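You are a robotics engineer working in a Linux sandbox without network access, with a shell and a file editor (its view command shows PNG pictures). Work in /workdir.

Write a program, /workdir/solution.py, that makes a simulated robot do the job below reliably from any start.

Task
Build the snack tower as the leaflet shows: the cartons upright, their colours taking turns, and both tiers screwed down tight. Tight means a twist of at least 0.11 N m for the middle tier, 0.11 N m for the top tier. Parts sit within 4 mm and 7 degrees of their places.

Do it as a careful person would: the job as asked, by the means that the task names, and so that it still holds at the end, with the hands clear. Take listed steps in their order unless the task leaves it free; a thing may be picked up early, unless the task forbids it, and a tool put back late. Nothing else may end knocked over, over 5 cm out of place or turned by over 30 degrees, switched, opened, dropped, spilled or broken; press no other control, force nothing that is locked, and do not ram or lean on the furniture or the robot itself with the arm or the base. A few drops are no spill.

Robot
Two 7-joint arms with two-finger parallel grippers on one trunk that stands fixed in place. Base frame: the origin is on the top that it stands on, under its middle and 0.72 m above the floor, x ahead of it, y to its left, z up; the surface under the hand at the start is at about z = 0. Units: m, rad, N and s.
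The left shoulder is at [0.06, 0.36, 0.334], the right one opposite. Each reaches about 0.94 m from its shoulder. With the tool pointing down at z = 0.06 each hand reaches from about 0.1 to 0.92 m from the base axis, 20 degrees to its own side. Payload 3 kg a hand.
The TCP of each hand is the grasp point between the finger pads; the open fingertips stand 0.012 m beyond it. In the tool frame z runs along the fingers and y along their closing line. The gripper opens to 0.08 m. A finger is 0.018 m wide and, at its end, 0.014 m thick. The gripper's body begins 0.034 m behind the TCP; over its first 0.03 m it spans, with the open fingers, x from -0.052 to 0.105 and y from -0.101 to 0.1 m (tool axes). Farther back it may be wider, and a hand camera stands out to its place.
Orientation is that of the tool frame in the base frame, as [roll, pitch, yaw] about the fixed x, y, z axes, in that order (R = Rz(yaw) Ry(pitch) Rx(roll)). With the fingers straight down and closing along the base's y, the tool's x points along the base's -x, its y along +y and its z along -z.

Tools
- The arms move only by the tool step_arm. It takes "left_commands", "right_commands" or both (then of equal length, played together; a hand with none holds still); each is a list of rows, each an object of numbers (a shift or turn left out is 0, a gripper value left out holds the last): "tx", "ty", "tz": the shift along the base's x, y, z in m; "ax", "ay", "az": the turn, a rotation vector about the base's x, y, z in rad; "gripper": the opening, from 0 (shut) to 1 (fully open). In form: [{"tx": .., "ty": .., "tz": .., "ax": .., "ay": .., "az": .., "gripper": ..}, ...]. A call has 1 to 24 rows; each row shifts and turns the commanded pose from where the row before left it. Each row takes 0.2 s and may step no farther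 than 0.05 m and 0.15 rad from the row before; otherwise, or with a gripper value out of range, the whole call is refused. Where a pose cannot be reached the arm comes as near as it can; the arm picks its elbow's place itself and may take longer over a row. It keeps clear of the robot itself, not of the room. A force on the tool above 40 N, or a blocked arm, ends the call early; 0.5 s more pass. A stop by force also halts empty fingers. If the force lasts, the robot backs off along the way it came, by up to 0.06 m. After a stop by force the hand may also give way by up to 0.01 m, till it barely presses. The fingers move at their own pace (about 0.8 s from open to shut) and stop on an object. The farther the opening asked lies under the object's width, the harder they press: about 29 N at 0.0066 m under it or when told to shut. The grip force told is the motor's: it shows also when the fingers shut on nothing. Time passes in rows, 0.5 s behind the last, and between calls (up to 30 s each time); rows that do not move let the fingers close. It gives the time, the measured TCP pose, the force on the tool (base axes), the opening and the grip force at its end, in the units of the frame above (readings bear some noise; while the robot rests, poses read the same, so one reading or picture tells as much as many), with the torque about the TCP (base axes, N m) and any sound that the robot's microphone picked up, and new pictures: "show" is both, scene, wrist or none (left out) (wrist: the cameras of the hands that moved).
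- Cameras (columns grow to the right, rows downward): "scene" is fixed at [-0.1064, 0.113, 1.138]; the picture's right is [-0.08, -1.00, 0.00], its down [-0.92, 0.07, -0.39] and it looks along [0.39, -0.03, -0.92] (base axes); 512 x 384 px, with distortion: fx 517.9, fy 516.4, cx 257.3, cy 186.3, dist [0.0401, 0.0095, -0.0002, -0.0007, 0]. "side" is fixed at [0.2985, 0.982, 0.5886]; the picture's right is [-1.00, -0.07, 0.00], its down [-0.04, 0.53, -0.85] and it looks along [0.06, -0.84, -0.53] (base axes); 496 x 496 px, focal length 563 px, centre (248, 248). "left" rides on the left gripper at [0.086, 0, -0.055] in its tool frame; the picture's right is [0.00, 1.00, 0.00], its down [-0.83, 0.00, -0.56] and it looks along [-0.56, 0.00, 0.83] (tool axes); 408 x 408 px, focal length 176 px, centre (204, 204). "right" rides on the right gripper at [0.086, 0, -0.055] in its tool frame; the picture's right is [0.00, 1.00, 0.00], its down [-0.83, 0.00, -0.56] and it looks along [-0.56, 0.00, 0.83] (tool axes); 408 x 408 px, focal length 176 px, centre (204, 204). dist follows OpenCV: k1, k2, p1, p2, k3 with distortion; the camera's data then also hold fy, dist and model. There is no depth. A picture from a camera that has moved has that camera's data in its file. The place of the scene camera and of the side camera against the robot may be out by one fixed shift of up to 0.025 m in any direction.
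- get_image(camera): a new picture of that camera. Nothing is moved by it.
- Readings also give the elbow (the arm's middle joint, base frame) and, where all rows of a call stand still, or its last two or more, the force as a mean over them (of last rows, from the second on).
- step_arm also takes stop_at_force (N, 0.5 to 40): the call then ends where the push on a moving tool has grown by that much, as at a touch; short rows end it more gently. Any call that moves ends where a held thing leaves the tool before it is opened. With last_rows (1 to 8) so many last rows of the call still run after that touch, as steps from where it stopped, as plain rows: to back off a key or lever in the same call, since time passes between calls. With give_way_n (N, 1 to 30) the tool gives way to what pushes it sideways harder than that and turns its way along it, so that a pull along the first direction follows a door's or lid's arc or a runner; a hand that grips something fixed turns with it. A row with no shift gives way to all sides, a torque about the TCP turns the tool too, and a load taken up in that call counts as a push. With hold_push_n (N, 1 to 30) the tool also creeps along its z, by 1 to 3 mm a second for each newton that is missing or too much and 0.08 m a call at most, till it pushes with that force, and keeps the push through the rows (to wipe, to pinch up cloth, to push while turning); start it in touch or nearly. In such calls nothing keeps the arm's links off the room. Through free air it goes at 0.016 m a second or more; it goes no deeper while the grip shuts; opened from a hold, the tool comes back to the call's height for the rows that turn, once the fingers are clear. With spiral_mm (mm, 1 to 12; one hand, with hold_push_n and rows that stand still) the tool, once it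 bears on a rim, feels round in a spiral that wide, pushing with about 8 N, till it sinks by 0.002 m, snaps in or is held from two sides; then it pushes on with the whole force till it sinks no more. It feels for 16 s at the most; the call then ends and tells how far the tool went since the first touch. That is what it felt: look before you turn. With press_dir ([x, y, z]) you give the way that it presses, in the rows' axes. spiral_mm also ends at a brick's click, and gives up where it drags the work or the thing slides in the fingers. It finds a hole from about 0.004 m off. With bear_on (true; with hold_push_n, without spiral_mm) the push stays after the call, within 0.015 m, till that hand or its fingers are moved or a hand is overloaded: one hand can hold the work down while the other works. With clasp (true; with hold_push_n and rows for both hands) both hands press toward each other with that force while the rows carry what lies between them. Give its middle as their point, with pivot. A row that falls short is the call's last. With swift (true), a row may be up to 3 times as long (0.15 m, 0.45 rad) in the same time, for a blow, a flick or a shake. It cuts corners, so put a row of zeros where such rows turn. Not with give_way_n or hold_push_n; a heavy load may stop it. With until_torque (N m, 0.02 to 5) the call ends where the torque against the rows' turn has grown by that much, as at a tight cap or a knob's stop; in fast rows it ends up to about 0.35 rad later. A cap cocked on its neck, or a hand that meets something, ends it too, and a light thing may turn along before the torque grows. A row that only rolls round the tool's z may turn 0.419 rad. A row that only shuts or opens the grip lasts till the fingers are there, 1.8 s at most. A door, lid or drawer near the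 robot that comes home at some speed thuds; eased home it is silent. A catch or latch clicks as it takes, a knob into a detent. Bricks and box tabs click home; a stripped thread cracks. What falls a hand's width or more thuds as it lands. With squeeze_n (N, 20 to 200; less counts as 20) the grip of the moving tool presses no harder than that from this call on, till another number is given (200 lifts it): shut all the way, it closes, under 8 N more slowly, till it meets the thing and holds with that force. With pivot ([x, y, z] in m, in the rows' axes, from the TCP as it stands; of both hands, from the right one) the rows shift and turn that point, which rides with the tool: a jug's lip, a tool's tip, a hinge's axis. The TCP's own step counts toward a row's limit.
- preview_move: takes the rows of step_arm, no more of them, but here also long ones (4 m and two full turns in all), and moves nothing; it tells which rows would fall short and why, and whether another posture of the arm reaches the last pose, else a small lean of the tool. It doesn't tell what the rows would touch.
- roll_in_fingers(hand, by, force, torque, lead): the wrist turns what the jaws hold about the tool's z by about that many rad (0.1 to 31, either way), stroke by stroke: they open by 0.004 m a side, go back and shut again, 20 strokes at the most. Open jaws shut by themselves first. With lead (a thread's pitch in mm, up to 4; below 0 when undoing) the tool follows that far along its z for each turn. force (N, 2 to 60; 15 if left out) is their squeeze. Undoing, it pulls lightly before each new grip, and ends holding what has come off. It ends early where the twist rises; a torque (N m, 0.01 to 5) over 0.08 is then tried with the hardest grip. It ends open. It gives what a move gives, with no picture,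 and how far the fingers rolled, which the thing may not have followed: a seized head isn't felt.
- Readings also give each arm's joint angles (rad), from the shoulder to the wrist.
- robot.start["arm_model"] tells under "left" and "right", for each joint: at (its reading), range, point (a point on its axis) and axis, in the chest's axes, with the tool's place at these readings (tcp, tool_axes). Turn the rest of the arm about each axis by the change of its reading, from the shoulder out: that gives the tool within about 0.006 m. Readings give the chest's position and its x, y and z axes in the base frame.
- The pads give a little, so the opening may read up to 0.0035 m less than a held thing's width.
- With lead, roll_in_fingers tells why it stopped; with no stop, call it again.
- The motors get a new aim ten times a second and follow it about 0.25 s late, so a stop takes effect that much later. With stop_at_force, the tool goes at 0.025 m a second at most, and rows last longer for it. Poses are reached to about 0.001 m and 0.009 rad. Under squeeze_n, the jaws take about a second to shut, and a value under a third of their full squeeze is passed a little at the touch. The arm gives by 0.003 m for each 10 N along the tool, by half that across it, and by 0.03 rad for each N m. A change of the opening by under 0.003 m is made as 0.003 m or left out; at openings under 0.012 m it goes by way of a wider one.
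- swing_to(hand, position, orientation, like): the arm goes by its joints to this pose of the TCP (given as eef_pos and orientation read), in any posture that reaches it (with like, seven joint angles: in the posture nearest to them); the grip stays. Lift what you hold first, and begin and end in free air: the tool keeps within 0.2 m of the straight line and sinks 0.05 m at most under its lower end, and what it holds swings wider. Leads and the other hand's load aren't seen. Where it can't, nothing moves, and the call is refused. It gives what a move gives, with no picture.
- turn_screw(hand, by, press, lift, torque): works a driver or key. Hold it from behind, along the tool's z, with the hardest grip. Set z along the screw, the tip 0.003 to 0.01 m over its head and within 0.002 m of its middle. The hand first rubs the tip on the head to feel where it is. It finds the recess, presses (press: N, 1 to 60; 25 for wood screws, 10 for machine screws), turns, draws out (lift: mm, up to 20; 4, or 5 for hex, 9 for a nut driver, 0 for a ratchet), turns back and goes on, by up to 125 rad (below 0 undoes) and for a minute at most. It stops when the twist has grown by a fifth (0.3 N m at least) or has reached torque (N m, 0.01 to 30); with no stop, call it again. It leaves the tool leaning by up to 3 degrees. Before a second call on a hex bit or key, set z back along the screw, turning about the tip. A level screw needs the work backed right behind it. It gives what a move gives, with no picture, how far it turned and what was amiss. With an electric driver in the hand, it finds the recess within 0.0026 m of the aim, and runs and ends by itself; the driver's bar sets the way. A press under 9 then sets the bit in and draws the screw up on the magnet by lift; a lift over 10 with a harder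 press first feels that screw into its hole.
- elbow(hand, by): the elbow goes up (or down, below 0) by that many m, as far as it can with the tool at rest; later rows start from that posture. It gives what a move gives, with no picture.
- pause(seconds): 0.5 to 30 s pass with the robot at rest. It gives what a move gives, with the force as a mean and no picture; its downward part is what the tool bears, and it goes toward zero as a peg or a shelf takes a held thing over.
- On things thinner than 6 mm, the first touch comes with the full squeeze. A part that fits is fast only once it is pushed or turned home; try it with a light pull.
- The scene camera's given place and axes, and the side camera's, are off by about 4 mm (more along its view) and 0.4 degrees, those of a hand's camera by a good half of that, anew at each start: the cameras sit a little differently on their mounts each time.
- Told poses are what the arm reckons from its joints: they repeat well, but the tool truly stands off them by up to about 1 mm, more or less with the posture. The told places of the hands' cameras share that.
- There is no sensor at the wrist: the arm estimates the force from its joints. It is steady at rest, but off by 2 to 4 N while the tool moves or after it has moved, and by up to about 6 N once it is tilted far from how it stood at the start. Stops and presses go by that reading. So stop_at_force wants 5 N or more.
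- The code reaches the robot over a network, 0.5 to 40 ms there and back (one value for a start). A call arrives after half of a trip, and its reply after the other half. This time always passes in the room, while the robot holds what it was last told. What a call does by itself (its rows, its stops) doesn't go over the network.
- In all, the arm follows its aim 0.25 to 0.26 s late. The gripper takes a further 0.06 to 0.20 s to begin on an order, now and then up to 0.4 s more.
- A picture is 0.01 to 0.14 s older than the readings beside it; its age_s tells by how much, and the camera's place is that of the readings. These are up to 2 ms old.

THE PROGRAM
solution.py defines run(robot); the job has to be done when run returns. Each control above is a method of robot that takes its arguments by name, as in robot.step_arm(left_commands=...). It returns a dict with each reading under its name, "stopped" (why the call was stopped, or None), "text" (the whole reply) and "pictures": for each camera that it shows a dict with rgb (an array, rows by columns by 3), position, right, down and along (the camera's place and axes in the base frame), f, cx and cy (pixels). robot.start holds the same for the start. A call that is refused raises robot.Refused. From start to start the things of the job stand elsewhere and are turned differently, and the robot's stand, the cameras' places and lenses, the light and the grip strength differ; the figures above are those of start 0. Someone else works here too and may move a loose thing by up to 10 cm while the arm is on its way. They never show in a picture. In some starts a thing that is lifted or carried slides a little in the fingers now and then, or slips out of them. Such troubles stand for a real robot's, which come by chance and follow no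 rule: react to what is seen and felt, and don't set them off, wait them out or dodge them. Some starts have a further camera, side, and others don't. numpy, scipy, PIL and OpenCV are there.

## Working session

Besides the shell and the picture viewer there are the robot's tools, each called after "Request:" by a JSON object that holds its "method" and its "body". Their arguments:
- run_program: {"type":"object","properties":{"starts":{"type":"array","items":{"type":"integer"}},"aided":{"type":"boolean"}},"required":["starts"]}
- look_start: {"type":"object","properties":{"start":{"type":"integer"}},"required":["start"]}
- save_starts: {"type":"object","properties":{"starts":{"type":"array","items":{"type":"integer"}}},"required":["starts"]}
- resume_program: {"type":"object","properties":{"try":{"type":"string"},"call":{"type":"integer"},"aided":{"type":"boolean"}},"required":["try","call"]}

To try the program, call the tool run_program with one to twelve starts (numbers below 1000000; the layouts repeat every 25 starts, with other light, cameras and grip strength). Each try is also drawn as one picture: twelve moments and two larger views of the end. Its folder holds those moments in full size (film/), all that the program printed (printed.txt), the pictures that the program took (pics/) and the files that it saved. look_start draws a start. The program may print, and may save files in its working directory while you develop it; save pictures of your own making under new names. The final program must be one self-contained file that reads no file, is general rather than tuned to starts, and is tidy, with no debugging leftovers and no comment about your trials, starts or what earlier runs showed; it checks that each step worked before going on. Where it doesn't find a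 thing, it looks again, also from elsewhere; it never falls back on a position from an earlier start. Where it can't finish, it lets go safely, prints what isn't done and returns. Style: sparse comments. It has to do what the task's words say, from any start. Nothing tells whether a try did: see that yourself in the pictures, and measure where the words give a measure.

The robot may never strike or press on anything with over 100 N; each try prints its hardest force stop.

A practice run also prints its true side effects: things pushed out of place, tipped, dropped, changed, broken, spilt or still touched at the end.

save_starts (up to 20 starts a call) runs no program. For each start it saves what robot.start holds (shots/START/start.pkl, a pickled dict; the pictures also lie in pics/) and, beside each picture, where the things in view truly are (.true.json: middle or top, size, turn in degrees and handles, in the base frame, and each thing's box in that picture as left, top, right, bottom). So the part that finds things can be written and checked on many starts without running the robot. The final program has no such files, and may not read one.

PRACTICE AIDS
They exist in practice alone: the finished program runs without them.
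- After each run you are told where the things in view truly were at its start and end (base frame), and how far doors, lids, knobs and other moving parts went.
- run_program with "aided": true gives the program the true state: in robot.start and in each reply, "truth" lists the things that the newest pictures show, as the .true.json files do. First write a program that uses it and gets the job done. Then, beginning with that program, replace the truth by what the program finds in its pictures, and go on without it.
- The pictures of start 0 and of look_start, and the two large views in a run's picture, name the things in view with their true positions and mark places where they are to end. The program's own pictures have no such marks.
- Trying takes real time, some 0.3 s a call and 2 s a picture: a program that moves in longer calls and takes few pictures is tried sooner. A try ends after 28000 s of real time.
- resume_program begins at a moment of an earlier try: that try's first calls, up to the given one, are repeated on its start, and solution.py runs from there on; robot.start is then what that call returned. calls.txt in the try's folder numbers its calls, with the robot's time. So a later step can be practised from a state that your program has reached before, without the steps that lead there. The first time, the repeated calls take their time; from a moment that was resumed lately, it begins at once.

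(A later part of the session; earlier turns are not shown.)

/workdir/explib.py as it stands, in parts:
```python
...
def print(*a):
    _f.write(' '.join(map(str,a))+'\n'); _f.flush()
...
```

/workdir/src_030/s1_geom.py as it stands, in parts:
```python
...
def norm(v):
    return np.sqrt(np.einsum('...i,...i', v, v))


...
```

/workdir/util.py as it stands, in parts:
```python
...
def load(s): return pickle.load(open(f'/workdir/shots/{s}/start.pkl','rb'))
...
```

```bash
cd /workdir && cat src/s5_arm.py && sed -n 95,260p src/s6_plan.py
```

```text
# ---------------------------------------------------------------- arm kinematics

HANDS = ('left', 'right')
OTHER = {'left': 'right', 'right': 'left'}
SHOULDER = {'left': at(0.06, 0.36, 0.334), 'right': at(0.06, -0.36, 0.334)}
SENSE = {'left': np.array([-1, 1, -1, 1, -1, 1, -1]), 'right': np.ones(7)}
LOWEST = np.array([-2.862, -1.728, -2.862, 0.105, -2.862, -0.576, -3.648])
HIGHEST = np.array([2.862, 1.728, 2.862, 3.037, 2.862, 3.124, 2.077])
UPPER_ARM, FOREARM, WRIST, FLANGE = at(0.0825, 0, 0.316), at(-0.0825, 0, 0.384), at(-0.088), at(z=0.207)
LINK_BALLS = np.array([
    (0, 0, -0.01, -0.11, 0.06), (0, 0, -0.045, -0.055, 0.06), (0, 0, -0.075, 0, 0.06), (0, 0, -0.02, 0, 0.06),
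    (1, 0, 0.03, 0, 0.06), (1, 0, 0.075, 0, 0.06), (1, 0, 0.045, 0.055, 0.06), (1, 0, 0.01, 0.115, 0.06),
    (1, 0, 0, 0.17, 0.06), (2, 0, 0, 0.22, 0.058), (2, 0.02, 0.01, 0.27, 0.058), (2, 0.0825, 0.058, 0.316, 0.058),
    (3, 0, 0, 0, 0.06), (3, 0, -0.058, 0, 0.06), (3, -0.0625, -0.01, 0.049, 0.06), (3, -0.0825, 0, 0.094, 0.06),
    (4, 0, 0, -0.22, 0.06), (4, 0, 0.04, -0.17, 0.055), (4, 0, 0.08, -0.12, 0.04), (4, 0, 0.09, -0.065, 0.04),
    (4, 0, 0.075, 0, 0.058), (5, 0, 0.01, 0, 0.06), (5, -0.044, 0, 0, 0.058), (5, -0.088, 0, -0.035, 0.056),
    (5, -0.088, 0, 0.02, 0.052)])
FIRST_FOREARM_BALL = 16
POLE = join(drum(0.05, 0, 1.0), block((0, 0.09), (-0.025, 0.025), (0, 0.2)), block((-0.1, 0.07), (-0.15, 0.15), (0.75, 1)))
FOOT = {hand: moved(join(block((-0.154, 0.03), (-0.095, 0.095), (0, 0.03)), drum(0.071, 0, 0.39),
                         grown(drum(0.001, 0.06, 0.16), 0.096)), T @ at(z=-0.334))
        for hand, T in SHOULDER.items()}
PARKED, READY = np.array([0, -0.65, 0, 1.85, 0, 1.6, 0]), np.array([0, -0.4, 0, 2.35, 0, 1.2, 0])


def link_frames(hand, q):
    """The frames of the seven links and of the tool, for rows of joint angles."""
    T, frames = SHOULDER[hand], []
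    for k, angle in enumerate((q * SENSE[hand]).T):
        T = T @ {3: UPPER_ARM, 4: FOREARM, 6: WRIST}.get(k, np.eye(4)) @ turn(2 - k % 2, angle)
        frames.append(T)
    return np.stack(frames + [T @ FLANGE], -3)


def tool_at(hand, q):
    return link_frames(hand, q)[..., 7, :, :]


def arm_solids(hand, q, carried=join()):
    frames = link_frames(hand, q)
    balls = np.zeros((len(q), len(LINK_BALLS)), SOLID)
    balls['T'] = frames[:, LINK_BALLS[:, 0].astype(int)] @ at(*LINK_BALLS[:, 1:4].T)
    balls['grow'] = LINK_BALLS[:, 4]
    return join(balls, moved(carried, frames[:, 7]))


def joint_margin(q):
    return np.minimum(q - LOWEST, HIGHEST - q).min(-1)


def awkwardness(q):
    crowded = np.maximum(0.45 - np.minimum(q - LOWEST, HIGHEST - q), 0)
    return (5 * dot(crowded, crowded) + 0.5 * q[..., 2] ** 2 + 0.1 * q[..., 0] ** 2 + 0.12 * q[..., 4] ** 2
            + 3 * np.maximum(1.1 - q[..., 3], 0) ** 2)


def postures(hand, T):
    """Joint angles that put the tool at a pose, the least awkward first."""
    q7 = np.arange(LOWEST[6] + 0.12, HIGHEST[6] - 0.12, 0.06) * SENSE[hand][6]
    wrist = inv(SHOULDER[hand]) @ T @ inv(FLANGE) @ rz(-q7) @ inv(WRIST)
    upper, fore = pos(UPPER_ARM), pos(FOREARM)
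    with np.errstate(invalid='ignore'):
        bend = np.arccos((norm(pos(wrist)) ** 2 - upper @ upper - fore @ fore) / (2 * norm(upper) * norm(fore)))
        q4 = bend + np.arccos(unit(upper) @ unit(fore))
        u, v = -(upper @ axes(ry(q4))) - fore, pos(inv(wrist))
        q6 = np.arctan2(-v[:, 0], v[:, 2]) + np.arccos(u[:, 2] / np.hypot(v[:, 0], v[:, 2])) * [[1], [-1]]
        q5 = np.arctan2(0, u[:, 0]) - np.arctan2(v[:, 1], np.cos(q6) * v[:, 0] + np.sin(q6) * v[:, 2])
        R = wrist @ ry(-q6) @ rz(-q5) @ ry(-q4)
        side = np.array([1, -1])[:, None, None]
        q = np.stack(np.broadcast_arrays(np.arctan2(side * R[..., 1, 2], side * R[..., 0, 2]), side * lean(R),
                                         np.arctan2(side * R[..., 2, 1], -side * R[..., 2, 0]), q4,
                                         (q5 + np.pi) % (2 * np.pi) - np.pi, (q6 + 2) % (2 * np.pi) - 2, q7), -1)
        q = q.reshape(-1, 7) * SENSE[hand]
        q = q[(joint_margin(q) > 0.12) & (q[:, 3] > 0.65) & (np.abs(q[:, 2]) < np.where(q[:, 3] < 2.7, 1.6, 1.1))]
    return q[np.argsort(awkwardness(q))]


def jacobian(hand, q, aim):
    frames = link_frames(hand, q)
    spin = frames[np.arange(7), :3, 2 - np.arange(7) % 2] * SENSE[hand][:, None]
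    return np.hstack([cross(spin, pos(frames[7]) - pos(frames[:7])), spin]), offset(aim, frames[7])


def follow(hand, q, goal, step=0.02):
    """The postures along a straight move of the tool by the least joint motion, or None."""
    T = tool_at(hand, q)
    way = offset(goal, T)
    count = int(max(norm(way[:3]) / step, norm(way[3:]) / 0.2)) + 1
    path = [q]
    for k in range(count):
        aim = nudged(T, way * (k + 1) / count)
        for _ in range(2 if k < count - 1 else 3):
            J, error = jacobian(hand, q, aim)
            q = q + J @ np.linalg.solve(J.T @ J + 1e-6 * np.eye(6), error)
        cramped = joint_margin(q) < min(0.09, joint_margin(path[0]) - 0.01) or q[3] < 0.6
        if cramped or norm(error) > 0.01 or np.abs(q - path[-1]).max() > 0.35:
            return None
        path.append(q)


def eased(hand, start, goal):
    """A posture near another that brings the tool close to a pose, leaning it where the joints ask for that."""
    q, weight = start, 1 / np.array([0.01, 0.01, 0.005, 0.1, 0.1, 0.1]) ** 2
    for _ in range(8):
        J, error = jacobian(hand, q, goal)
        back = np.clip(q, LOWEST + 0.2, HIGHEST - 0.2) - q
        step = np.linalg.solve(J * weight @ J.T + np.diag(4 + 600 * (back != 0)), J * weight @ error + 4 * (start - q) + 600 * back)
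        q = np.clip(q + step / max(1, np.abs(step).max() / 0.3), LOWEST + 0.1, HIGHEST - 0.1)
        if np.abs(step).max() < 0.02:
            break
    return q

GRASPS = {kind: carton_grasps(kind) for kind in CARTONS}
GRASPS.update(middle=post_grasps('middle', 0.03, [0.051]), top=post_grasps('top', 0.04, [0.023, 0.028]), hoop=hoop_grasps())


def alike(kind, poses):
    """Poses together with all those in which the thing looks the same."""
    count = {'hoop': 1, 'middle': 12, 'top': 12, 'lollipop': 24}.get(kind, 2)
    return (poses[..., None, :, :] @ around(count)).reshape(-1, 4, 4)


# ---------------------------------------------------------------- planning

HOVER = 0.09
# The hoop goes out of round in a squeeze, so it is carried canted in a gap between the pads.
HOOP_GAP, CANT = 0.005, 14 * DEG
SHUT_HAND = join(hand_solids(0)[:6], grown(hand_solids(0)[6:], 0.003))


def hand_at(T, width):
    """The hand's solids, with some room to spare round its body, for poses and openings."""
    solids = moved(SHUT_HAND, T)
    spread = (T[..., :3, 1] * np.asarray(width)[..., None] / 2)[..., None, :]
    solids['T'][..., :3, :3, 3] += spread
    solids['T'][..., 3:6, :3, 3] -= spread
    return solids


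def room_solids(left_edge):
    return join(block((-1, 1), (-1.5, 1.5), (-0.2, 0)), block((0.705, 1), (-1.5, 1.5), (0, 1.5)), POLE,
                block((-1, 1), (left_edge + 0.015, 1.5), (0, 0.1)), block((-1, 1), (-1.5, left_edge - TABLE_WIDTH), (0, 1.5)))


class Space:
    """What one arm has to keep clear of."""

    def __init__(self, hand, solids, other_q=PARKED):
        self.hand = hand
        other_arm = grown(arm_solids(OTHER[hand], other_q[None], SHUT_HAND)[0], 0.02)
        self.solids = join(solids, other_arm, FOOT[OTHER[hand]], ball(pos(SHOULDER[OTHER[hand]]), 0.125))
        # The robot keeps a margin round its feet, which doesn't hold for a load.
        self.bare = join(solids, other_arm, *[foot[:2] for foot in FOOT.values()])

    def room(self, q, carried, limit=0.02):
        arm, load = np.split(arm_solids(self.hand, q, carried), [len(LINK_BALLS) + len(SHUT_HAND)], 1)
        arm['grow'][:, :len(LINK_BALLS)] += 0.006
        pairs = (arm[:, 8:], self.solids), (arm[:, FIRST_FOREARM_BALL:], FOOT[self.hand]), (load, self.bare)
        return np.min([clearance(moving, fixed, limit) for moving, fixed in pairs if moving.size], 0)

    def line(self, q, goal, carried):
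        """The posture after a straight move to a pose, if the arm can make it without a touch."""
        path = follow(self.hand, q, goal)
        return path[-1] if path is not None and self.room(path[1:], carried, 0.002).min() > 0.0005 else None

    def swings(self, a, b, carried, least):
        q = np.linspace(a, b, int(np.abs((b - a) * [1, 1, 1, 1, 0.5, 0.5, 0.3]).max() / 0.04) + 3)
        return self.room(q[1:-1], carried, least + 0.001).min() >= least

    def hover(self, q, carried):
        """A posture above this one that a single swing joins to it, or None."""
        T = tool_at(self.hand, q)
        away = at(*0.05 * unit(min((pos(T - shoulder) * (1, 1, 0) for shoulder in SHOULDER.values()), key=norm)))
        for goal in (raised(T, HOVER), raised(T, HOVER / 3) @ at(z=-HOVER), away @ raised(T, HOVER)):
            above = eased(self.hand, q, goal)
            if self.swings(q, above, carried, 0.002) and self.room(above[None], carried)[0] > 0.008:
                return above
        return None

    def retreats(self, q):
        T = tool_at(self.hand, q)
        home = unit(pos(SHOULDER[self.hand] - T) * (0.5, 1, 0))
        shifts = 0.06 * UP, 0.14 * UP, 0.24 * UP, 0.06 * UP + 0.13 * home, (0, 0.12 * np.sign(home[1]), 0)
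        folded = np.r_[q[0], READY[1:6], q[6]], np.r_[q[0], PARKED[1:4], q[4:]], np.r_[PARKED[:4], q[4:]]
        return [eased(self.hand, q, at(*shift) @ T) for shift in shifts] + list(folded)

    def route(self, start, end, carried):
        """Postures to swing through from one to another, or None."""
        room = self.room(np.array([start, end]), carried, 0.023).min()
        least = room - min(0.003, abs(room) / 2)
        if self.swings(start, end, carried, least):
            return [end]
        vias = [self.retreats(q) for q in (start, (start + end) / 2, end)]
        ways = [[start] + [q for q in way if q is not None] + [end] for way in itertools.product(*[[None] + v for v in vias])]
        ways.sort(key=lambda way: (np.abs(np.diff(way, axis=0)).max(1) + 0.5).sum() + 4 * tool_at(self.hand, np.array(way))[:, 2, 3].max())
        for margin in (least, min(least, 0.004)):
            known = {}
            for way in ways:
                for a, b in zip(way, way[1:]):
                    if (id(a), id(b)) not in known:
                        known[id(a), id(b)] = self.swings(a, b, carried, margin)
                    if not known[id(a), id(b)]:
                        break
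                else:
                    return way[1:]
        return None


class Visit:
    """A hand at a thing: the thing's pose, the grasp, the play beside each pad and the arm's postures."""

    def __init__(self, hand, kind, T, grasp, play):
        self.hand, self.kind, self.T, self.grasp = hand, kind, T, grasp
        self.opening = grasp['width'] + grasp['spare'] + 2 * play
        self.tool, self.load = T @ grasp['T'], moved(SHAPES[kind].solids, inv(grasp['T']))
        self.lift = 0.04 if kind == 'lollipop' and lean(T) < 0.3 else 0.026 + 0.15 * lean(T) * (kind == 'hoop')
        backs = np.arange(0.015, 0.051, 0.005)
        free = clearance(moved(block((-0.01, 0.01), (-0.03, 0.03), (-0.03, 0.012)), at(z=-backs)), self.load) > 0.004
        self.back = at(z=-backs[free.argmax() if free.any() else -1])
        self.q = self.empty_hover = self.laden_hover = self.cost = None

    def reach(self, space):
        """Looks for a posture from which the arm can leave, both with the thing and without."""
        T, fingers = self.tool, hand_at(np.eye(4), self.opening)
        options = postures(self.hand, T)[:30]
        options = options[space.room(options, fingers[6:], 0.003) > 0.001] if len(options) else options
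        for _ in range(3):
            if not len(options):
                break
            self.q, options = options[0], options[np.abs(options - options[0]).max(1) > 0.4]
            ends = space.line(self.q, T @ self.back, fingers), space.line(self.q, raised(T, self.lift), fingers)
            if self.kind == 'hoop':
                ends += space.line(self.q, dipped(raised(T, 0.01), T, self.T, -CANT), hand_at(np.eye(4), 0)[6:]),
            if all(end is not None for end in ends):
                self.empty_hover, self.laden_hover = space.hover(ends[0], fingers), space.hover(ends[1], join(fingers, self.load))
                if self.empty_hover is not None and self.laden_hover is not None:
                    return True
        return False


class Station:
    """The costs of holding a thing at some poses, by hand, pose and grasp; checked only as far as needed."""

    def __init__(self, kind, grasps, poses, solids, plays, costs, mishaps):
        self.kind, self.grasps, self.poses, self.plays = kind, grasps, poses, plays
        self.solids = join(solids, *FOOT.values())
        self.spaces = [Space(hand, solids) for hand in HANDS]
        along = apply(placed(poses, 0), grasps['T'][:, :3, 2])
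        tilt = np.arccos(np.clip(-along[..., 2], -1, 1))
        wrist = apply(poses, pos(grasps['T'])) - FLANGE[2, 3] * along
        reach = np.array([norm(wrist - pos(SHOULDER[hand])) for hand in HANDS])
        self.cost = 0.6 * tilt ** 2 + 6 * (reach - 0.48) ** 2 + 8 * np.maximum(0.32 - reach, 0) + costs
        for hand, tool in mishaps:
            away = norm(wrist - pos(tool @ inv(FLANGE))) + norm(apply(poses, pos(grasps['T'] @ MOUNT)) - pos(tool @ MOUNT))
            self.cost[HANDS.index(hand)] += np.exp(-(away / 0.1) ** 2)
        self.cost[(tilt > 95 * DEG) | (reach < 0.16) | (reach > 0.79)] = np.inf
        self.play, self.visits = np.zeros(tilt.shape), {}
        self.best = self.cost.min(1)

    def fit_hand(self, p, g):
        tools, width = self.poses[p] @ self.grasps['T'][g], self.grasps['width'][g] + self.grasps['spare'][g]
        room = np.zeros((len(self.plays), len(p)))
        for k, play in enumerate(self.plays):
            wanted = room[k - 1] >= self.plays[k - 1] if k else np.ones(len(p), bool)
            room[k, wanted] = clearance(hand_at(tools[wanted], width[wanted] + 2 * play), self.solids, min(play, 0.005))
        self.play[p, g], room = np.array(self.plays)[room.argmax(0)], room.max(0)
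        self.cost[:, p, g] += np.where(room < 0.0008, np.inf, 2 * (np.maximum(0.004 - room, 0) / 0.003) ** 2)
        self.best[:, np.unique(g)] = self.cost[:, :, np.unique(g)].min(1)

    def fit_arm(self, h, p, g):
        visit = self.visits[h, p, g] = Visit(HANDS[h], self.kind, self.poses[p], self.grasps[g], self.play[p, g])
        self.cost[h, p, g] += max(awkwardness(visit.q) - 1, 0) if visit.reach(self.spaces[h]) else np.inf
        visit.cost, self.best[h, g] = self.cost[h, p, g], self.cost[h, :, g].min()

    def settled(self, h, g, elsewhere):
        """Checks the most promising visit with this hand and grasp a step further; gives it once it has passed."""
        p = self.cost[h, :, g].argmin()
```

```bash
cd /workdir && export OMP_NUM_THREADS=1; cat > mv.py <<'E'
import pickle,glob,sys,numpy as np
for d in sorted(glob.glob('runs/%s_start*'%sys.argv[1])):
    last={}
    for n in range(1,2000):
        try: s=pickle.load(open(f'{d}/v{n}.pkl','rb'))['state']
        except FileNotFoundError: break
        for t in s.get('truth') or []:
            if any(k in t['name'] for k in sys.argv[2:]) and 'centre' in t:
                c=np.array(t['centre'])
                if t['name'] in last and np.linalg.norm(c-last[t['name']][1])>.0018: print(d[9:],t['name'][:20],f'v{last[t["name"]][0]}-{n}',((c-last[t['name']][1])*1000).round(1))
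                last[t['name']]=(n,c)
E
python mv.py 030 base board holder; python - <<'E'
import pickle
s=pickle.load(open('/workdir/runs/030_start53/v100.pkl','rb'))['state']
print([t['name'] for t in s['truth']])
E
```

```text
start44 gold tower base v107-108 [-1.  2.  0.]
start53 gold tower base v102-103 [-1. -8.  0.]
start54 gold tower base v146-147 [ 3. -6.  0.]
['gold tower base', 'red biscuit carton', 'teal biscuit carton', 'red biscuit carton', 'teal biscuit carton', 'red biscuit carton', 'teal biscuit carton', 'pink sweet carton', 'yellow sweet carton', 'pink sweet carton', 'yellow sweet carton', 'purple ribbon hoop', 'orange lollipop', 'orange lollipop', 'orange lollipop', 'middle tier']
```

```bash
cd /workdir && awk '/look v100 /,/look v104 /' runs/030_start53/out.txt | cut -c1-200; echo ------; awk '/look v106 /,/look v109 /' runs/030_start44/out.txt | cut -c1-200; echo -----; grep -n -B12 -A6 'SETBACK stopped' runs/030_start53/out.txt | cut -c1-220 | head -70
```

```text
  look v100 0.8s hold q0.67 (0.2 -0.0 0.4|0.3 0.1 -0.3) err(0.7 1.3 -0.6) tilt 0.4/0;
   325 536.0 step r n1 g47.0 e(-0.1 0.0 0.0|0.0 0.0 0.0) F[0.0, 0.4, -0.8] Tz 0.0 z166.0 w47.4 
   326 537.1 step r n3 by(-4.1 -3.6 29.5|0.0 0.0 0.0) e(-0.9 -0.6 -0.0|0.1 -0.1 0.0) F[0.6, 0.7, -1.7] Tz 0.0 z195.5 w47.4 
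   327 538.2 swin r dq 0.06 e(-0.3 -0.1 0.0) q[ 0.7 -0.2  0.3  2.5  0.   0.7  0.2] z284.6 w47.4 
  look v101 0.1s pink q0.68 d(-0.4 -0.9 0.1|-1.7 2.4 0.3) err(-0.1 0.5 -1.4) tilt 3.0/0;
 SEATED pink (-0.4 -0.8 0.1|-1.7 2.4 0.2)
MOVE aside pink[0.253 0.188 0.01 ] lean 91 -> [0.4   0.296 0.016] lean 90 left cost 4.3 w38 tilt 11/10 [1.7s] real 900
   329 542.0 swin r dq 0.01 e(-0.6 -1.0 0.3) q[-0.  -0.6 -0.   1.8  0.   1.6  0.2] z686.6 w47.4 
   330 544.9 swin l dq 0.03 e(-0.3 -0.4 -0.4) q[-0.7  0.2  0.8  2.4 -0.6  1.6 -1.8] z180.6 w47.3 
   REFUSED [-1.43  1.09  1.68  2.89 -1.14  1.55 -3.24] it found no way there; nothing moved
   331 546.6 swin l dq 0.02 e(-0.0 -0.1 0.1) q[-1.1  0.6  1.3  2.6 -0.8  1.5 -2.5] z96.2 w47.3 
   REFUSED [-1.43  1.09  1.68  2.89 -1.14  1.55 -3.24] it found no way there; nothing moved
   332 547.9 swin l dq 0.01 e(0.0 0.1 -0.2) q[-1.2  0.9  1.5  2.8 -1.   1.6 -2.9] z97.3 w47.3 
   REFUSED [-1.43  1.09  1.68  2.89 -1.14  1.55 -3.24] it found no way there; nothing moved
   333 548.9 swin l dq 0.00 e(0.2 0.3 -0.5) q[-1.3  1.   1.6  2.8 -1.1  1.6 -3.1] z106.7 w47.3 
   REFUSED [-1.43  1.09  1.68  2.89 -1.14  1.55 -3.24] it found no way there; nothing moved
   334 550.7 step l n3 by(1.3 -17.4 15.4|-9.2 -1.5 -12.0) e(-0.5 -0.4 0.8|0.1 0.0 0.0) F[0.2, 0.4, -1.2] Tz -0.09 z122.9 w47.3 
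   335 552.1 swin l dq 0.02 e(-0.1 -0.2 -0.1) q[-1.1  0.8  1.7  2.8 -1.   1.1 -3. ] z122.2 w47.3 
   336 553.0 step l n1 g54.0 e(0.3 -0.1 0.0|-0.1 0.1 0.0) F[1.1, 1.0, -0.7] Tz 0.1 z122.2 w54.2 
  look v102 0.1s pink q0.81 d(0.8 -0.2 -0.9|-1.1 -1.9 -0.2) err(1.1 -0.6 -0.2) tilt 90.0/90;
   338 558.0 step l n17 by(-3.4 5.0 -84.6|-3.3 -2.4 -0.8) e(-0.3 -0.0 0.0|-0.1 -0.2 -0.0) F[0.0, -1.5, 3.0] Tz -0.04 z37.6 w54.2 
   339 561.9 swin l dq 0.01 e(-0.2 -0.4 -0.2) q[-0.2  0.3  0.8  2.9 -1.   0.4 -3.1] z37.4 w54.2 
  look v103 0.1s pink q0.73 d(0.2 1.0 -0.1|0.8 -0.9 -0.1) err(1.3 0.5 -0.3) tilt 90.7/90;
   341 564.5 step l n10 by(-0.6 5.4 -19.5|0.1 -0.0 -0.2) e(0.0 0.8 0.2|0.3 0.1 -0.1) F[0.7, -2.8, 1.6] Tz 0.04 z18.1 w54.2 
   342 566.0 step l n1 g0.0 e(0.0 0.0 -0.1|0.0 0.0 0.0) F[0.5, -2.5, 1.9] Tz 0.02 z18.0 w37.3 
   343 567.5 step l n3 by(0.0 0.0 26.0|0.0 0.0 0.0) e(-0.1 -0.2 0.1|0.0 0.0 0.0) F[-0.8, -2.1, -0.6] Tz 0.0 z44.1 w37.2 
   344 569.4 swin l dq 0.03 e(0.0 -0.3 0.4) q[ 0.5 -0.2  0.4  2.9 -0.2  0.8 -3.5] z133.1 w37.3 
  look v104 0.6s hold q0.59 (-0.1 0.0 0.1|1.0 1.2 0.3) err(0.5 0.3 1.0) tilt 103.1/103;
------
  look v106 0.1s hold q0.56 (-0.2 0.0 -0.4|0.2 -0.0 0.1) ; middle q0.60 d(0.2 0.2 0.0|0.0 0.0 0.0) err(-0.8 1.4 0.0) tilt 0.0/0;
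   347 530.7 step r n3 by(-0.8 -0.7 -14.1|-0.0 -0.4 -0.4) e(-0.1 -0.2 0.1|0.1 -0.0 -0.1) F[-2.6, 1.1, -1.8] Tz -0.1 z221.6 w40.9 
   348 532.6 step r n7 by(0.1 0.2 -12.6|-0.1 0.0 0.1) e(-0.0 -0.4 0.1|0.2 -0.0 -0.1) F[-1.1, 1.8, 0.2] Tz -0.06 z209.1 w40.9 
  look v107 1.2s hold q0.54 (-0.3 0.0 -0.4|0.2 0.0 0.0) ;
   350 536.0 step r n6 by(0.0 0.0 0.0|0.0 0.0 -132.3) e(0.1 -0.1 -1.7|-0.0 0.1 -0.3) F[-1.6, -5.4, 3.6] Tz -0.09 z207.4 w40.9 
   351 537.3 step r n1 g54.0 e(0.0 0.0 0.0|0.1 -0.1 -0.1) F[-1.0, 0.7, -0.6] Tz -0.05 z207.4 w53.9 
   352 540.4 step r n13 by(0.0 0.0 0.0|0.0 0.0 270.0) e(0.0 0.5 -0.9|0.2 0.0 0.8) F[-0.2, 0.1, -1.4] Tz -0.14 z206.5 w53.9 
   353 541.1 step r n1 by(0.4 0.1 0.9|0.0 -0.0 -0.7) e(0.3 -0.1 -0.6|-0.1 -0.0 -0.1) F[-1.7, 0.2, -1.6] Tz -0.04 z206.8 w53.9 
   354 542.2 step r n1 g0.0 e(-0.3 0.2 0.0|0.0 0.0 0.0) F[-2.0, 0.2, -1.7] Tz -0.05 z206.8 w40.8 
   355 546.0 step r n12 by(0.0 0.0 0.0|0.0 0.0 -269.2) e(-0.9 0.0 -1.1|-0.0 0.0 -0.1) F[-5.8, -1.2, 4.6] Tz -0.05 z205.7 w40.8 
   356 547.3 step r n1 g54.0 e(0.0 -0.1 0.0|0.0 0.0 0.0) F[-1.0, 1.6, -1.5] Tz -0.03 z205.7 w53.8 
   357 550.4 step r n13 by(0.0 0.0 0.0|0.0 0.0 270.0) e(1.2 0.2 -0.8|0.1 -0.2 0.4) F[-1.8, 0.2, 0.4] Tz -0.01 z204.9 w53.8 
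   358 551.1 step r n1 by(-0.3 -0.2 0.8|-0.1 0.2 -0.4) e(0.2 0.2 -0.4|0.1 0.3 -0.5) F[-1.4, 0.2, -1.0] Tz -0.01 z205.3 w53.8 
   359 552.5 step r n1 g0.0 e(0.0 0.0 0.0|0.0 0.0 0.0) F[-1.5, 0.3, -0.9] Tz -0.01 z205.3 w40.9 
   360 556.2 step r n12 by(0.0 0.0 0.0|0.0 0.0 -269.7) e(-1.2 -0.2 -1.0|0.1 -0.1 -0.0) F[-5.3, -2.9, 3.4] Tz -0.08 z204.3 w40.9 
   361 557.5 step r n1 g54.0 e(0.0 0.0 -0.1|0.0 0.0 0.0) F[-2.5, -0.1, -2.3] Tz -0.05 z204.2 w53.9 
   362 560.6 step r n13 by(0.0 0.0 0.0|0.0 0.0 270.0) e(1.0 0.3 -2.4|0.1 -0.1 0.7) F[-1.9, 0.9, -1.3] Tz 0.02 z201.8 w53.9 
   363 561.4 step r n1 by(-0.0 -0.3 2.5|-0.1 -0.2 -0.7) e(0.2 -0.6 0.5|0.1 0.2 -0.7) F[-2.3, 0.7, -0.4] Tz -0.02 z204.8 w53.9 
   364 562.7 step r n1 g0.0 e(-0.4 0.3 0.0|-0.5 0.0 0.1) F[-2.9, 0.2, -0.7] Tz -0.1 z204.8 w40.8 
   365 566.4 step r n12 by(0.0 0.0 0.0|0.0 0.0 -268.8) e(-0.3 -0.3 -1.0|0.1 0.1 -0.0) F[-3.2, -2.9, 4.6] Tz -0.23 z203.8 w40.8 
   366 568.0 step r n1 g54.0 e(0.0 0.0 -0.1|0.0 -0.0 0.1) F[-2.3, -1.1, -0.8] Tz -0.2 z203.7 w53.8 
   367 571.1 step r n13 by(0.0 0.0 0.0|0.0 0.0 270.0) e(0.2 -0.4 -2.5|0.3 -0.1 0.3) F[-2.0, 1.0, -2.3] Tz 0.03 z201.2 w53.8 
   368 571.8 step r n1 by(0.3 1.0 2.6|0.0 -0.0 -0.4) e(-0.4 0.5 0.6|-0.1 -0.0 -0.1) F[-2.8, 0.2, -2.5] Tz -0.04 z204.4 w53.8 
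   369 573.1 step r n1 g0.0 e(0.6 -0.4 0.0|0.0 0.0 -0.1) F[-2.8, -0.5, -2.3] Tz -0.06 z204.4 w40.8 
   370 578.0 step r n22 by(0.0 0.0 0.0|0.0 0.0 -137.5) e(-1.0 -0.7 -0.5|-0.1 -0.0 -0.0) F[-3.1, -6.9, 4.1] Tz 0.03 z203.9 w40.8 
   371 579.1 step r n22 by(0.0 0.0 0.0|0.0 0.0 -132.7) e(-0.3 0.8 0.2|-0.0 -0.0 122.0) F[-3.0, 1.5, -1.1] Tz -0.06 z204.1 w40.7 STOP  row 3 (right hand): the torque grew by the amount asked; th
   372 580.1 step r n20 by(0.0 0.0 0.0|0.0 0.0 -121.8) e(-0.1 0.0 0.0|0.1 -0.1 117.4) F[-3.2, 0.7, 0.1] Tz -0.16 z204.1 w39.6 STOP  row 3 (right hand): the torque grew by the amount asked; th
   373 581.0 step r n1 g49.0 e(-0.1 0.0 -0.1|0.0 0.0 0.0) F[-3.5, 0.7, -0.6] Tz -0.17 z204.0 w49.6 
   374 582.1 step r n3 by(0.0 0.0 30.0|0.0 0.0 0.0) e(0.1 0.1 0.3|0.0 0.0 0.0) F[-1.5, 1.4, -3.6] Tz -0.05 z234.3 w49.6 
   375 583.4 swin r dq 0.02 e(0.0 0.4 -0.5) q[ 0.1 -0.4  0.9  2.3  0.3  1.1 -0.7] z327.6 w49.6 
MOVE seat lollipop[ 0.344 -0.367  0.019] lean 81 -> [0.271 0.097 0.266] lean 0 right cost 1.7 w21 tilt 10/71 [0.2s] real 1001
   377 586.0 swin r dq 0.01 e(-0.0 0.5 -0.0) q[ 0.1 -0.2  0.6  2.5  1.4  0.3 -0.7] z283.0 w49.6 
   378 588.2 swin r dq 0.03 e(-0.9 -0.2 -0.3) q[-0.  -0.   0.4  2.7  2.5 -0.4 -0.8] z138.3 w49.6 
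   379 589.3 step r n1 g37.4 e(1.2 0.0 -0.3|0.0 0.0 0.0) F[0.3, 1.2, -2.1] Tz 0.07 z138.0 w37.6 
  look v109 0.1s lollipop q0.83 d(-1.3 -0.7 -1.0|-0.4 -0.0 -0.4) err(-1.8 -0.3 -0.7) tilt 81.7/81;
-----
966- FOUND [0.2s] holder[ 0.28 -0.33  0.01] q0.84 missing {}
967-MOVE aside lollipop[ 0.265 -0.245  0.019] lean 78 -> [ 0.403 -0.194  0.022] lean 82 left cost 5.3 w4 tilt 10/14 [0.8s] real 2456
968-   806 1431.7 swin r dq 0.01 e(-0.6 0.3 0.1) q[-0.  -0.7  0.   1.9  0.   1.6 -1.8] z686.1 w27.8 
969-   807 1433.9 swin l dq 0.10 e(0.1 -1.6 -0.3) q[ 0.4 -0.   0.2  1.8  0.   1.2 -0.8] z459.5 w27.7 
970-   808 1436.8 swin l dq 0.00 e(1.0 0.0 0.7) q[ 1.1  0.6  0.2  1.8  0.1  0.8 -1.8] z132.1 w27.7 
971-   809 1437.7 step l n1 g35.4 e(0.0 0.0 -0.1|0.0 0.0 0.0) F[0.5, 0.2, 1.5] Tz 0.0 z132.0 w35.8 
972-  look v272 0.1s lollipop q0.86 d(-0.4 0.2 -1.0|1.0 -0.8 -0.6) err(0.2 0.3 -0.9) tilt 76.5/77;
973-   811 1442.2 step l n19 by(-1.5 0.0 -91.3|0.1 0.0 -0.7) e(-1.1 0.4 -0.3|-0.1 0.1 -0.2) F[-0.2, -0.5, 2.1] Tz 0.01 z40.4 w35.8 
974-  look v273 0.1s lollipop q0.82 d(0.4 0.0 0.6|-0.3 0.2 0.3) err(0.7 0.2 -0.2) tilt 76.8/77;
975-   813 1444.6 step l n9 by(-2.0 -0.9 -19.0|0.1 -0.0 0.6) e(-0.6 -0.2 0.4|-0.1 -0.0 0.0) F[0.3, -0.9, 4.8] Tz 0.0 z21.8 w35.8 
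976-   814 1446.5 step l n1 g0.0 e(0.0 0.9 1.8|-0.1 0.1 0.6) F[-2.6, 5.0, 8.1] Tz 0.22 z23.6 w6.2 
977-   815 1447.3 step l n3 by(0.0 0.0 26.0|0.0 0.0 0.0) e(-1.1 -0.4 -22.3|-0.3 -0.1 0.1) F[-0.2, -1.0, 4.6] Tz 0.14 z27.3 w0.0 STOP  row 2 (left hand): the force on the tool passed its limit a
978:SETBACK stopped in row 2 (left hand): the force on the tool passed its limit at 40 N (the readings are from after the stop); the commanded pose is now the measured one
979-   816 1450.1 step l n11 by(-15.0 26.0 40.0|0.0 0.0 0.0) e(0.4 0.9 -3.0|0.1 0.1 -0.0) F[0.9, 1.0, 1.4] Tz -0.04 z64.3 w0.0 
980-   817 1453.9 swin l dq 0.01 e(0.8 0.5 0.4) q[ 1.1  0.7  0.2  1.3 -0.   1.3  0.4] z201.6 w0.0 
981-  look v274 0.0s DOUBT lollipop[ 0.26 -0.24  0.02]
982-   819 1456.6 swin l dq 0.05 e(0.2 0.6 0.3) q[ 0.9  0.1  0.3  2.4  0.2  0.4 -0.6] z189.6 w0.0 
983-  look v275 0.1s DOUBT lollipop[ 0.26 -0.24  0.02]
984-   821 1459.5 swin l dq 0.04 e(0.4 0.8 0.6) q[ 0.8  0.7  0.2  1.5  0.1  1.1 -2.1] z189.6 w0.0 
```

```bash
cd /workdir && grep -n -E 'MOVE|SETBACK|FOUND| PUT|stick' runs/030_start45/out.txt | awk '/seat lollipop/{f=1} f' | cut -c1-190 | head -90
```

```text
484:MOVE seat lollipop[ 0.309 -0.399  0.019] lean 82 -> [0.323 0.043 0.266] lean 0 right cost 2.0 w21 tilt 20/62 [0.4s] real 1254
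496: PUT seat lollipop[ 0.309 -0.401  0.133] lean 74 -> [0.323 0.043 0.266] lean 0 right cost 0.8 w21 tilt 62 [0.0s]
527:  stick [137, 139, 141, 136, 138, 140] d(-0.4 0.8 1.5|-0.1 0.7 -0.0) q2.89 tip(-1.2 0.7 1.5) shifts ['(0.7 1.2 -1.3)', '(-1.3 0.5 -1.8)', '(-0.1 0.5 -0.5)'] err(-1.0 1.5 0.4) tilt 1.8/2
538:MOVE seat lollipop[ 0.339 -0.298  0.018] lean 83 -> [0.325 0.02  0.266] lean 0 left cost 2.2 w21 tilt 0/83 [0.2s] real 1347
551: PUT seat lollipop[ 0.34  -0.298  0.136] lean 83 -> [0.325 0.02  0.266] lean 0 left cost 1.4 w21 tilt 83 [0.0s]
581:  stick [147, 149, 151, 146, 148, 150] d(-0.2 0.6 0.5|-1.4 0.6 -0.0) q3.82 tip(-0.9 -1.0 0.5) shifts ['(-0.8 -0.1 -1.0)', '(0.4 0.2 -0.8)', '(1.0 0.3 -1.3)'] err(0.0 1.2 -0.7) tilt 2.1/2
592:MOVE seat lollipop[ 0.215 -0.288  0.011] lean 82 -> [0.304 0.03  0.266] lean 0 right cost 8.7 w21 tilt 0/82 [0.2s] real 1451
607:SETBACK the fingers met something
611:MOVE seat lollipop[ 0.215 -0.289  0.011] lean 83 -> [0.304 0.03  0.266] lean 0 right cost 9.8 w21 tilt 0/83 [0.2s] real 1489
624:SETBACK the fingers met something
628:MOVE seat lollipop[ 0.215 -0.289  0.011] lean 83 -> [0.304 0.03  0.266] lean 0 right cost 11.1 w21 tilt 0/83 [0.3s] real 1520
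641:SETBACK the fingers met something
645:MOVE seat lollipop[ 0.215 -0.289  0.011] lean 82 -> [0.304 0.03  0.266] lean 0 right cost 11.8 w21 tilt 0/82 [0.3s] real 1550
658:SETBACK the fingers met something
662:MOVE seat lollipop[ 0.215 -0.289  0.011] lean 82 -> [0.304 0.03  0.266] lean 0 right cost 12.7 w21 tilt 0/82 [0.3s] real 1582
675:SETBACK the fingers met something
679:MOVE seat lollipop[ 0.215 -0.288  0.011] lean 82 -> [0.304 0.03  0.266] lean 0 right cost 13.3 w21 tilt 0/82 [0.2s] real 1616
692:SETBACK the fingers met something
696:MOVE seat lollipop[ 0.215 -0.288  0.011] lean 82 -> [0.304 0.03  0.266] lean 0 right cost 14.7 w21 tilt 0/82 [0.2s] real 1651
709:SETBACK the fingers met something
713:MOVE seat lollipop[ 0.215 -0.289  0.011] lean 82 -> [0.304 0.03  0.266] lean 0 right cost 15.9 w21 tilt 0/82 [0.2s] real 1685
726:SETBACK the fingers met something
730:MOVE seat lollipop[ 0.215 -0.289  0.011] lean 83 -> [0.304 0.03  0.266] lean 0 right cost 16.7 w21 tilt 0/83 [0.2s] real 1717
743:SETBACK the fingers met something
747:MOVE seat lollipop[ 0.215 -0.289  0.011] lean 82 -> [0.304 0.03  0.266] lean 0 right cost 17.6 w21 tilt 0/82 [0.2s] real 1749
760:SETBACK the fingers met something
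764:MOVE seat lollipop[ 0.215 -0.289  0.011] lean 82 -> [0.304 0.03  0.266] lean 0 right cost 18.6 w21 tilt 0/82 [0.2s] real 1782
777:SETBACK the fingers met something
781:MOVE seat lollipop[ 0.215 -0.288  0.011] lean 82 -> [0.304 0.03  0.266] lean 0 right cost 19.6 w21 tilt 0/82 [0.2s] real 1813
794:SETBACK the fingers met something
798:MOVE seat lollipop[ 0.215 -0.289  0.011] lean 83 -> [0.304 0.03  0.266] lean 0 right cost 20.9 w21 tilt 0/83 [0.2s] real 1847
811:SETBACK the fingers met something
815:MOVE seat lollipop[ 0.215 -0.289  0.011] lean 82 -> [0.304 0.03  0.266] lean 0 right cost 21.9 w21 tilt 0/82 [0.2s] real 1884
828:SETBACK the fingers met something
832:MOVE seat lollipop[ 0.215 -0.288  0.011] lean 83 -> [0.304 0.03  0.266] lean 0 right cost 22.3 w21 tilt 0/83 [0.2s] real 1920
845:SETBACK the fingers met something
849:MOVE seat lollipop[ 0.215 -0.288  0.011] lean 83 -> [0.304 0.03  0.266] lean 0 right cost 23.6 w21 tilt 0/83 [0.2s] real 1961
862:SETBACK the fingers met something
866:MOVE seat lollipop[ 0.215 -0.289  0.011] lean 82 -> [0.304 0.03  0.266] lean 0 right cost 24.6 w21 tilt 0/82 [0.3s] real 1998
879:SETBACK the fingers met something
883:MOVE seat lollipop[ 0.215 -0.289  0.011] lean 82 -> [0.304 0.03  0.266] lean 0 right cost 25.5 w21 tilt 0/82 [0.2s] real 2035
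896:SETBACK the fingers met something
900:MOVE seat lollipop[ 0.215 -0.289  0.011] lean 82 -> [0.304 0.03  0.266] lean 0 right cost 26.5 w21 tilt 0/82 [0.2s] real 2067
913:SETBACK the fingers met something
917:MOVE roll lollipop[ 0.215 -0.289  0.011] lean 82 -> [ 0.185 -0.293  0.015] lean 82 left cost 5.0 w0 tilt 15/15 [0.9s] real 2102
935:MOVE seat lollipop[ 0.201 -0.29   0.013] lean 83 -> [0.304 0.03  0.266] lean 0 right cost 2.7 w21 tilt 50/34 [0.1s] real 2141
941:SETBACK things are not where they were
942:MOVE seat lollipop[ 0.199 -0.292  0.011] lean 81 -> [0.304 0.03  0.266] lean 0 left cost 3.4 w21 tilt 40/46 [0.1s] real 2151
955: PUT seat lollipop[ 0.21  -0.235  0.136] lean 82 -> [0.304 0.03  0.266] lean 0 left cost 1.5 w21 tilt 46 [0.0s]
980:SETBACK things are not where they were
985: PUT seat lollipop[0.431 0.029 0.208] lean 55 -> [0.304 0.03  0.266] lean 0 left cost 1.6 w21 tilt 46 [0.0s]
1013:  stick [224, 226, 228, 223, 225, 227] d(-0.2 -0.7 -0.6|-0.3 0.7 -0.1) q3.46 tip(-1.0 -1.1 -0.7) shifts ['(0.2 0.2 0.7)', '(-1.0 -0.2 -1.7)', '(0.1 -0.3 -1.7)'] err(0.4 -0.4 -0.6) tilt 
1033: FOUND [0.4s] lollipop[0.3  0.03 0.26] q0.78 seated missing {}
```

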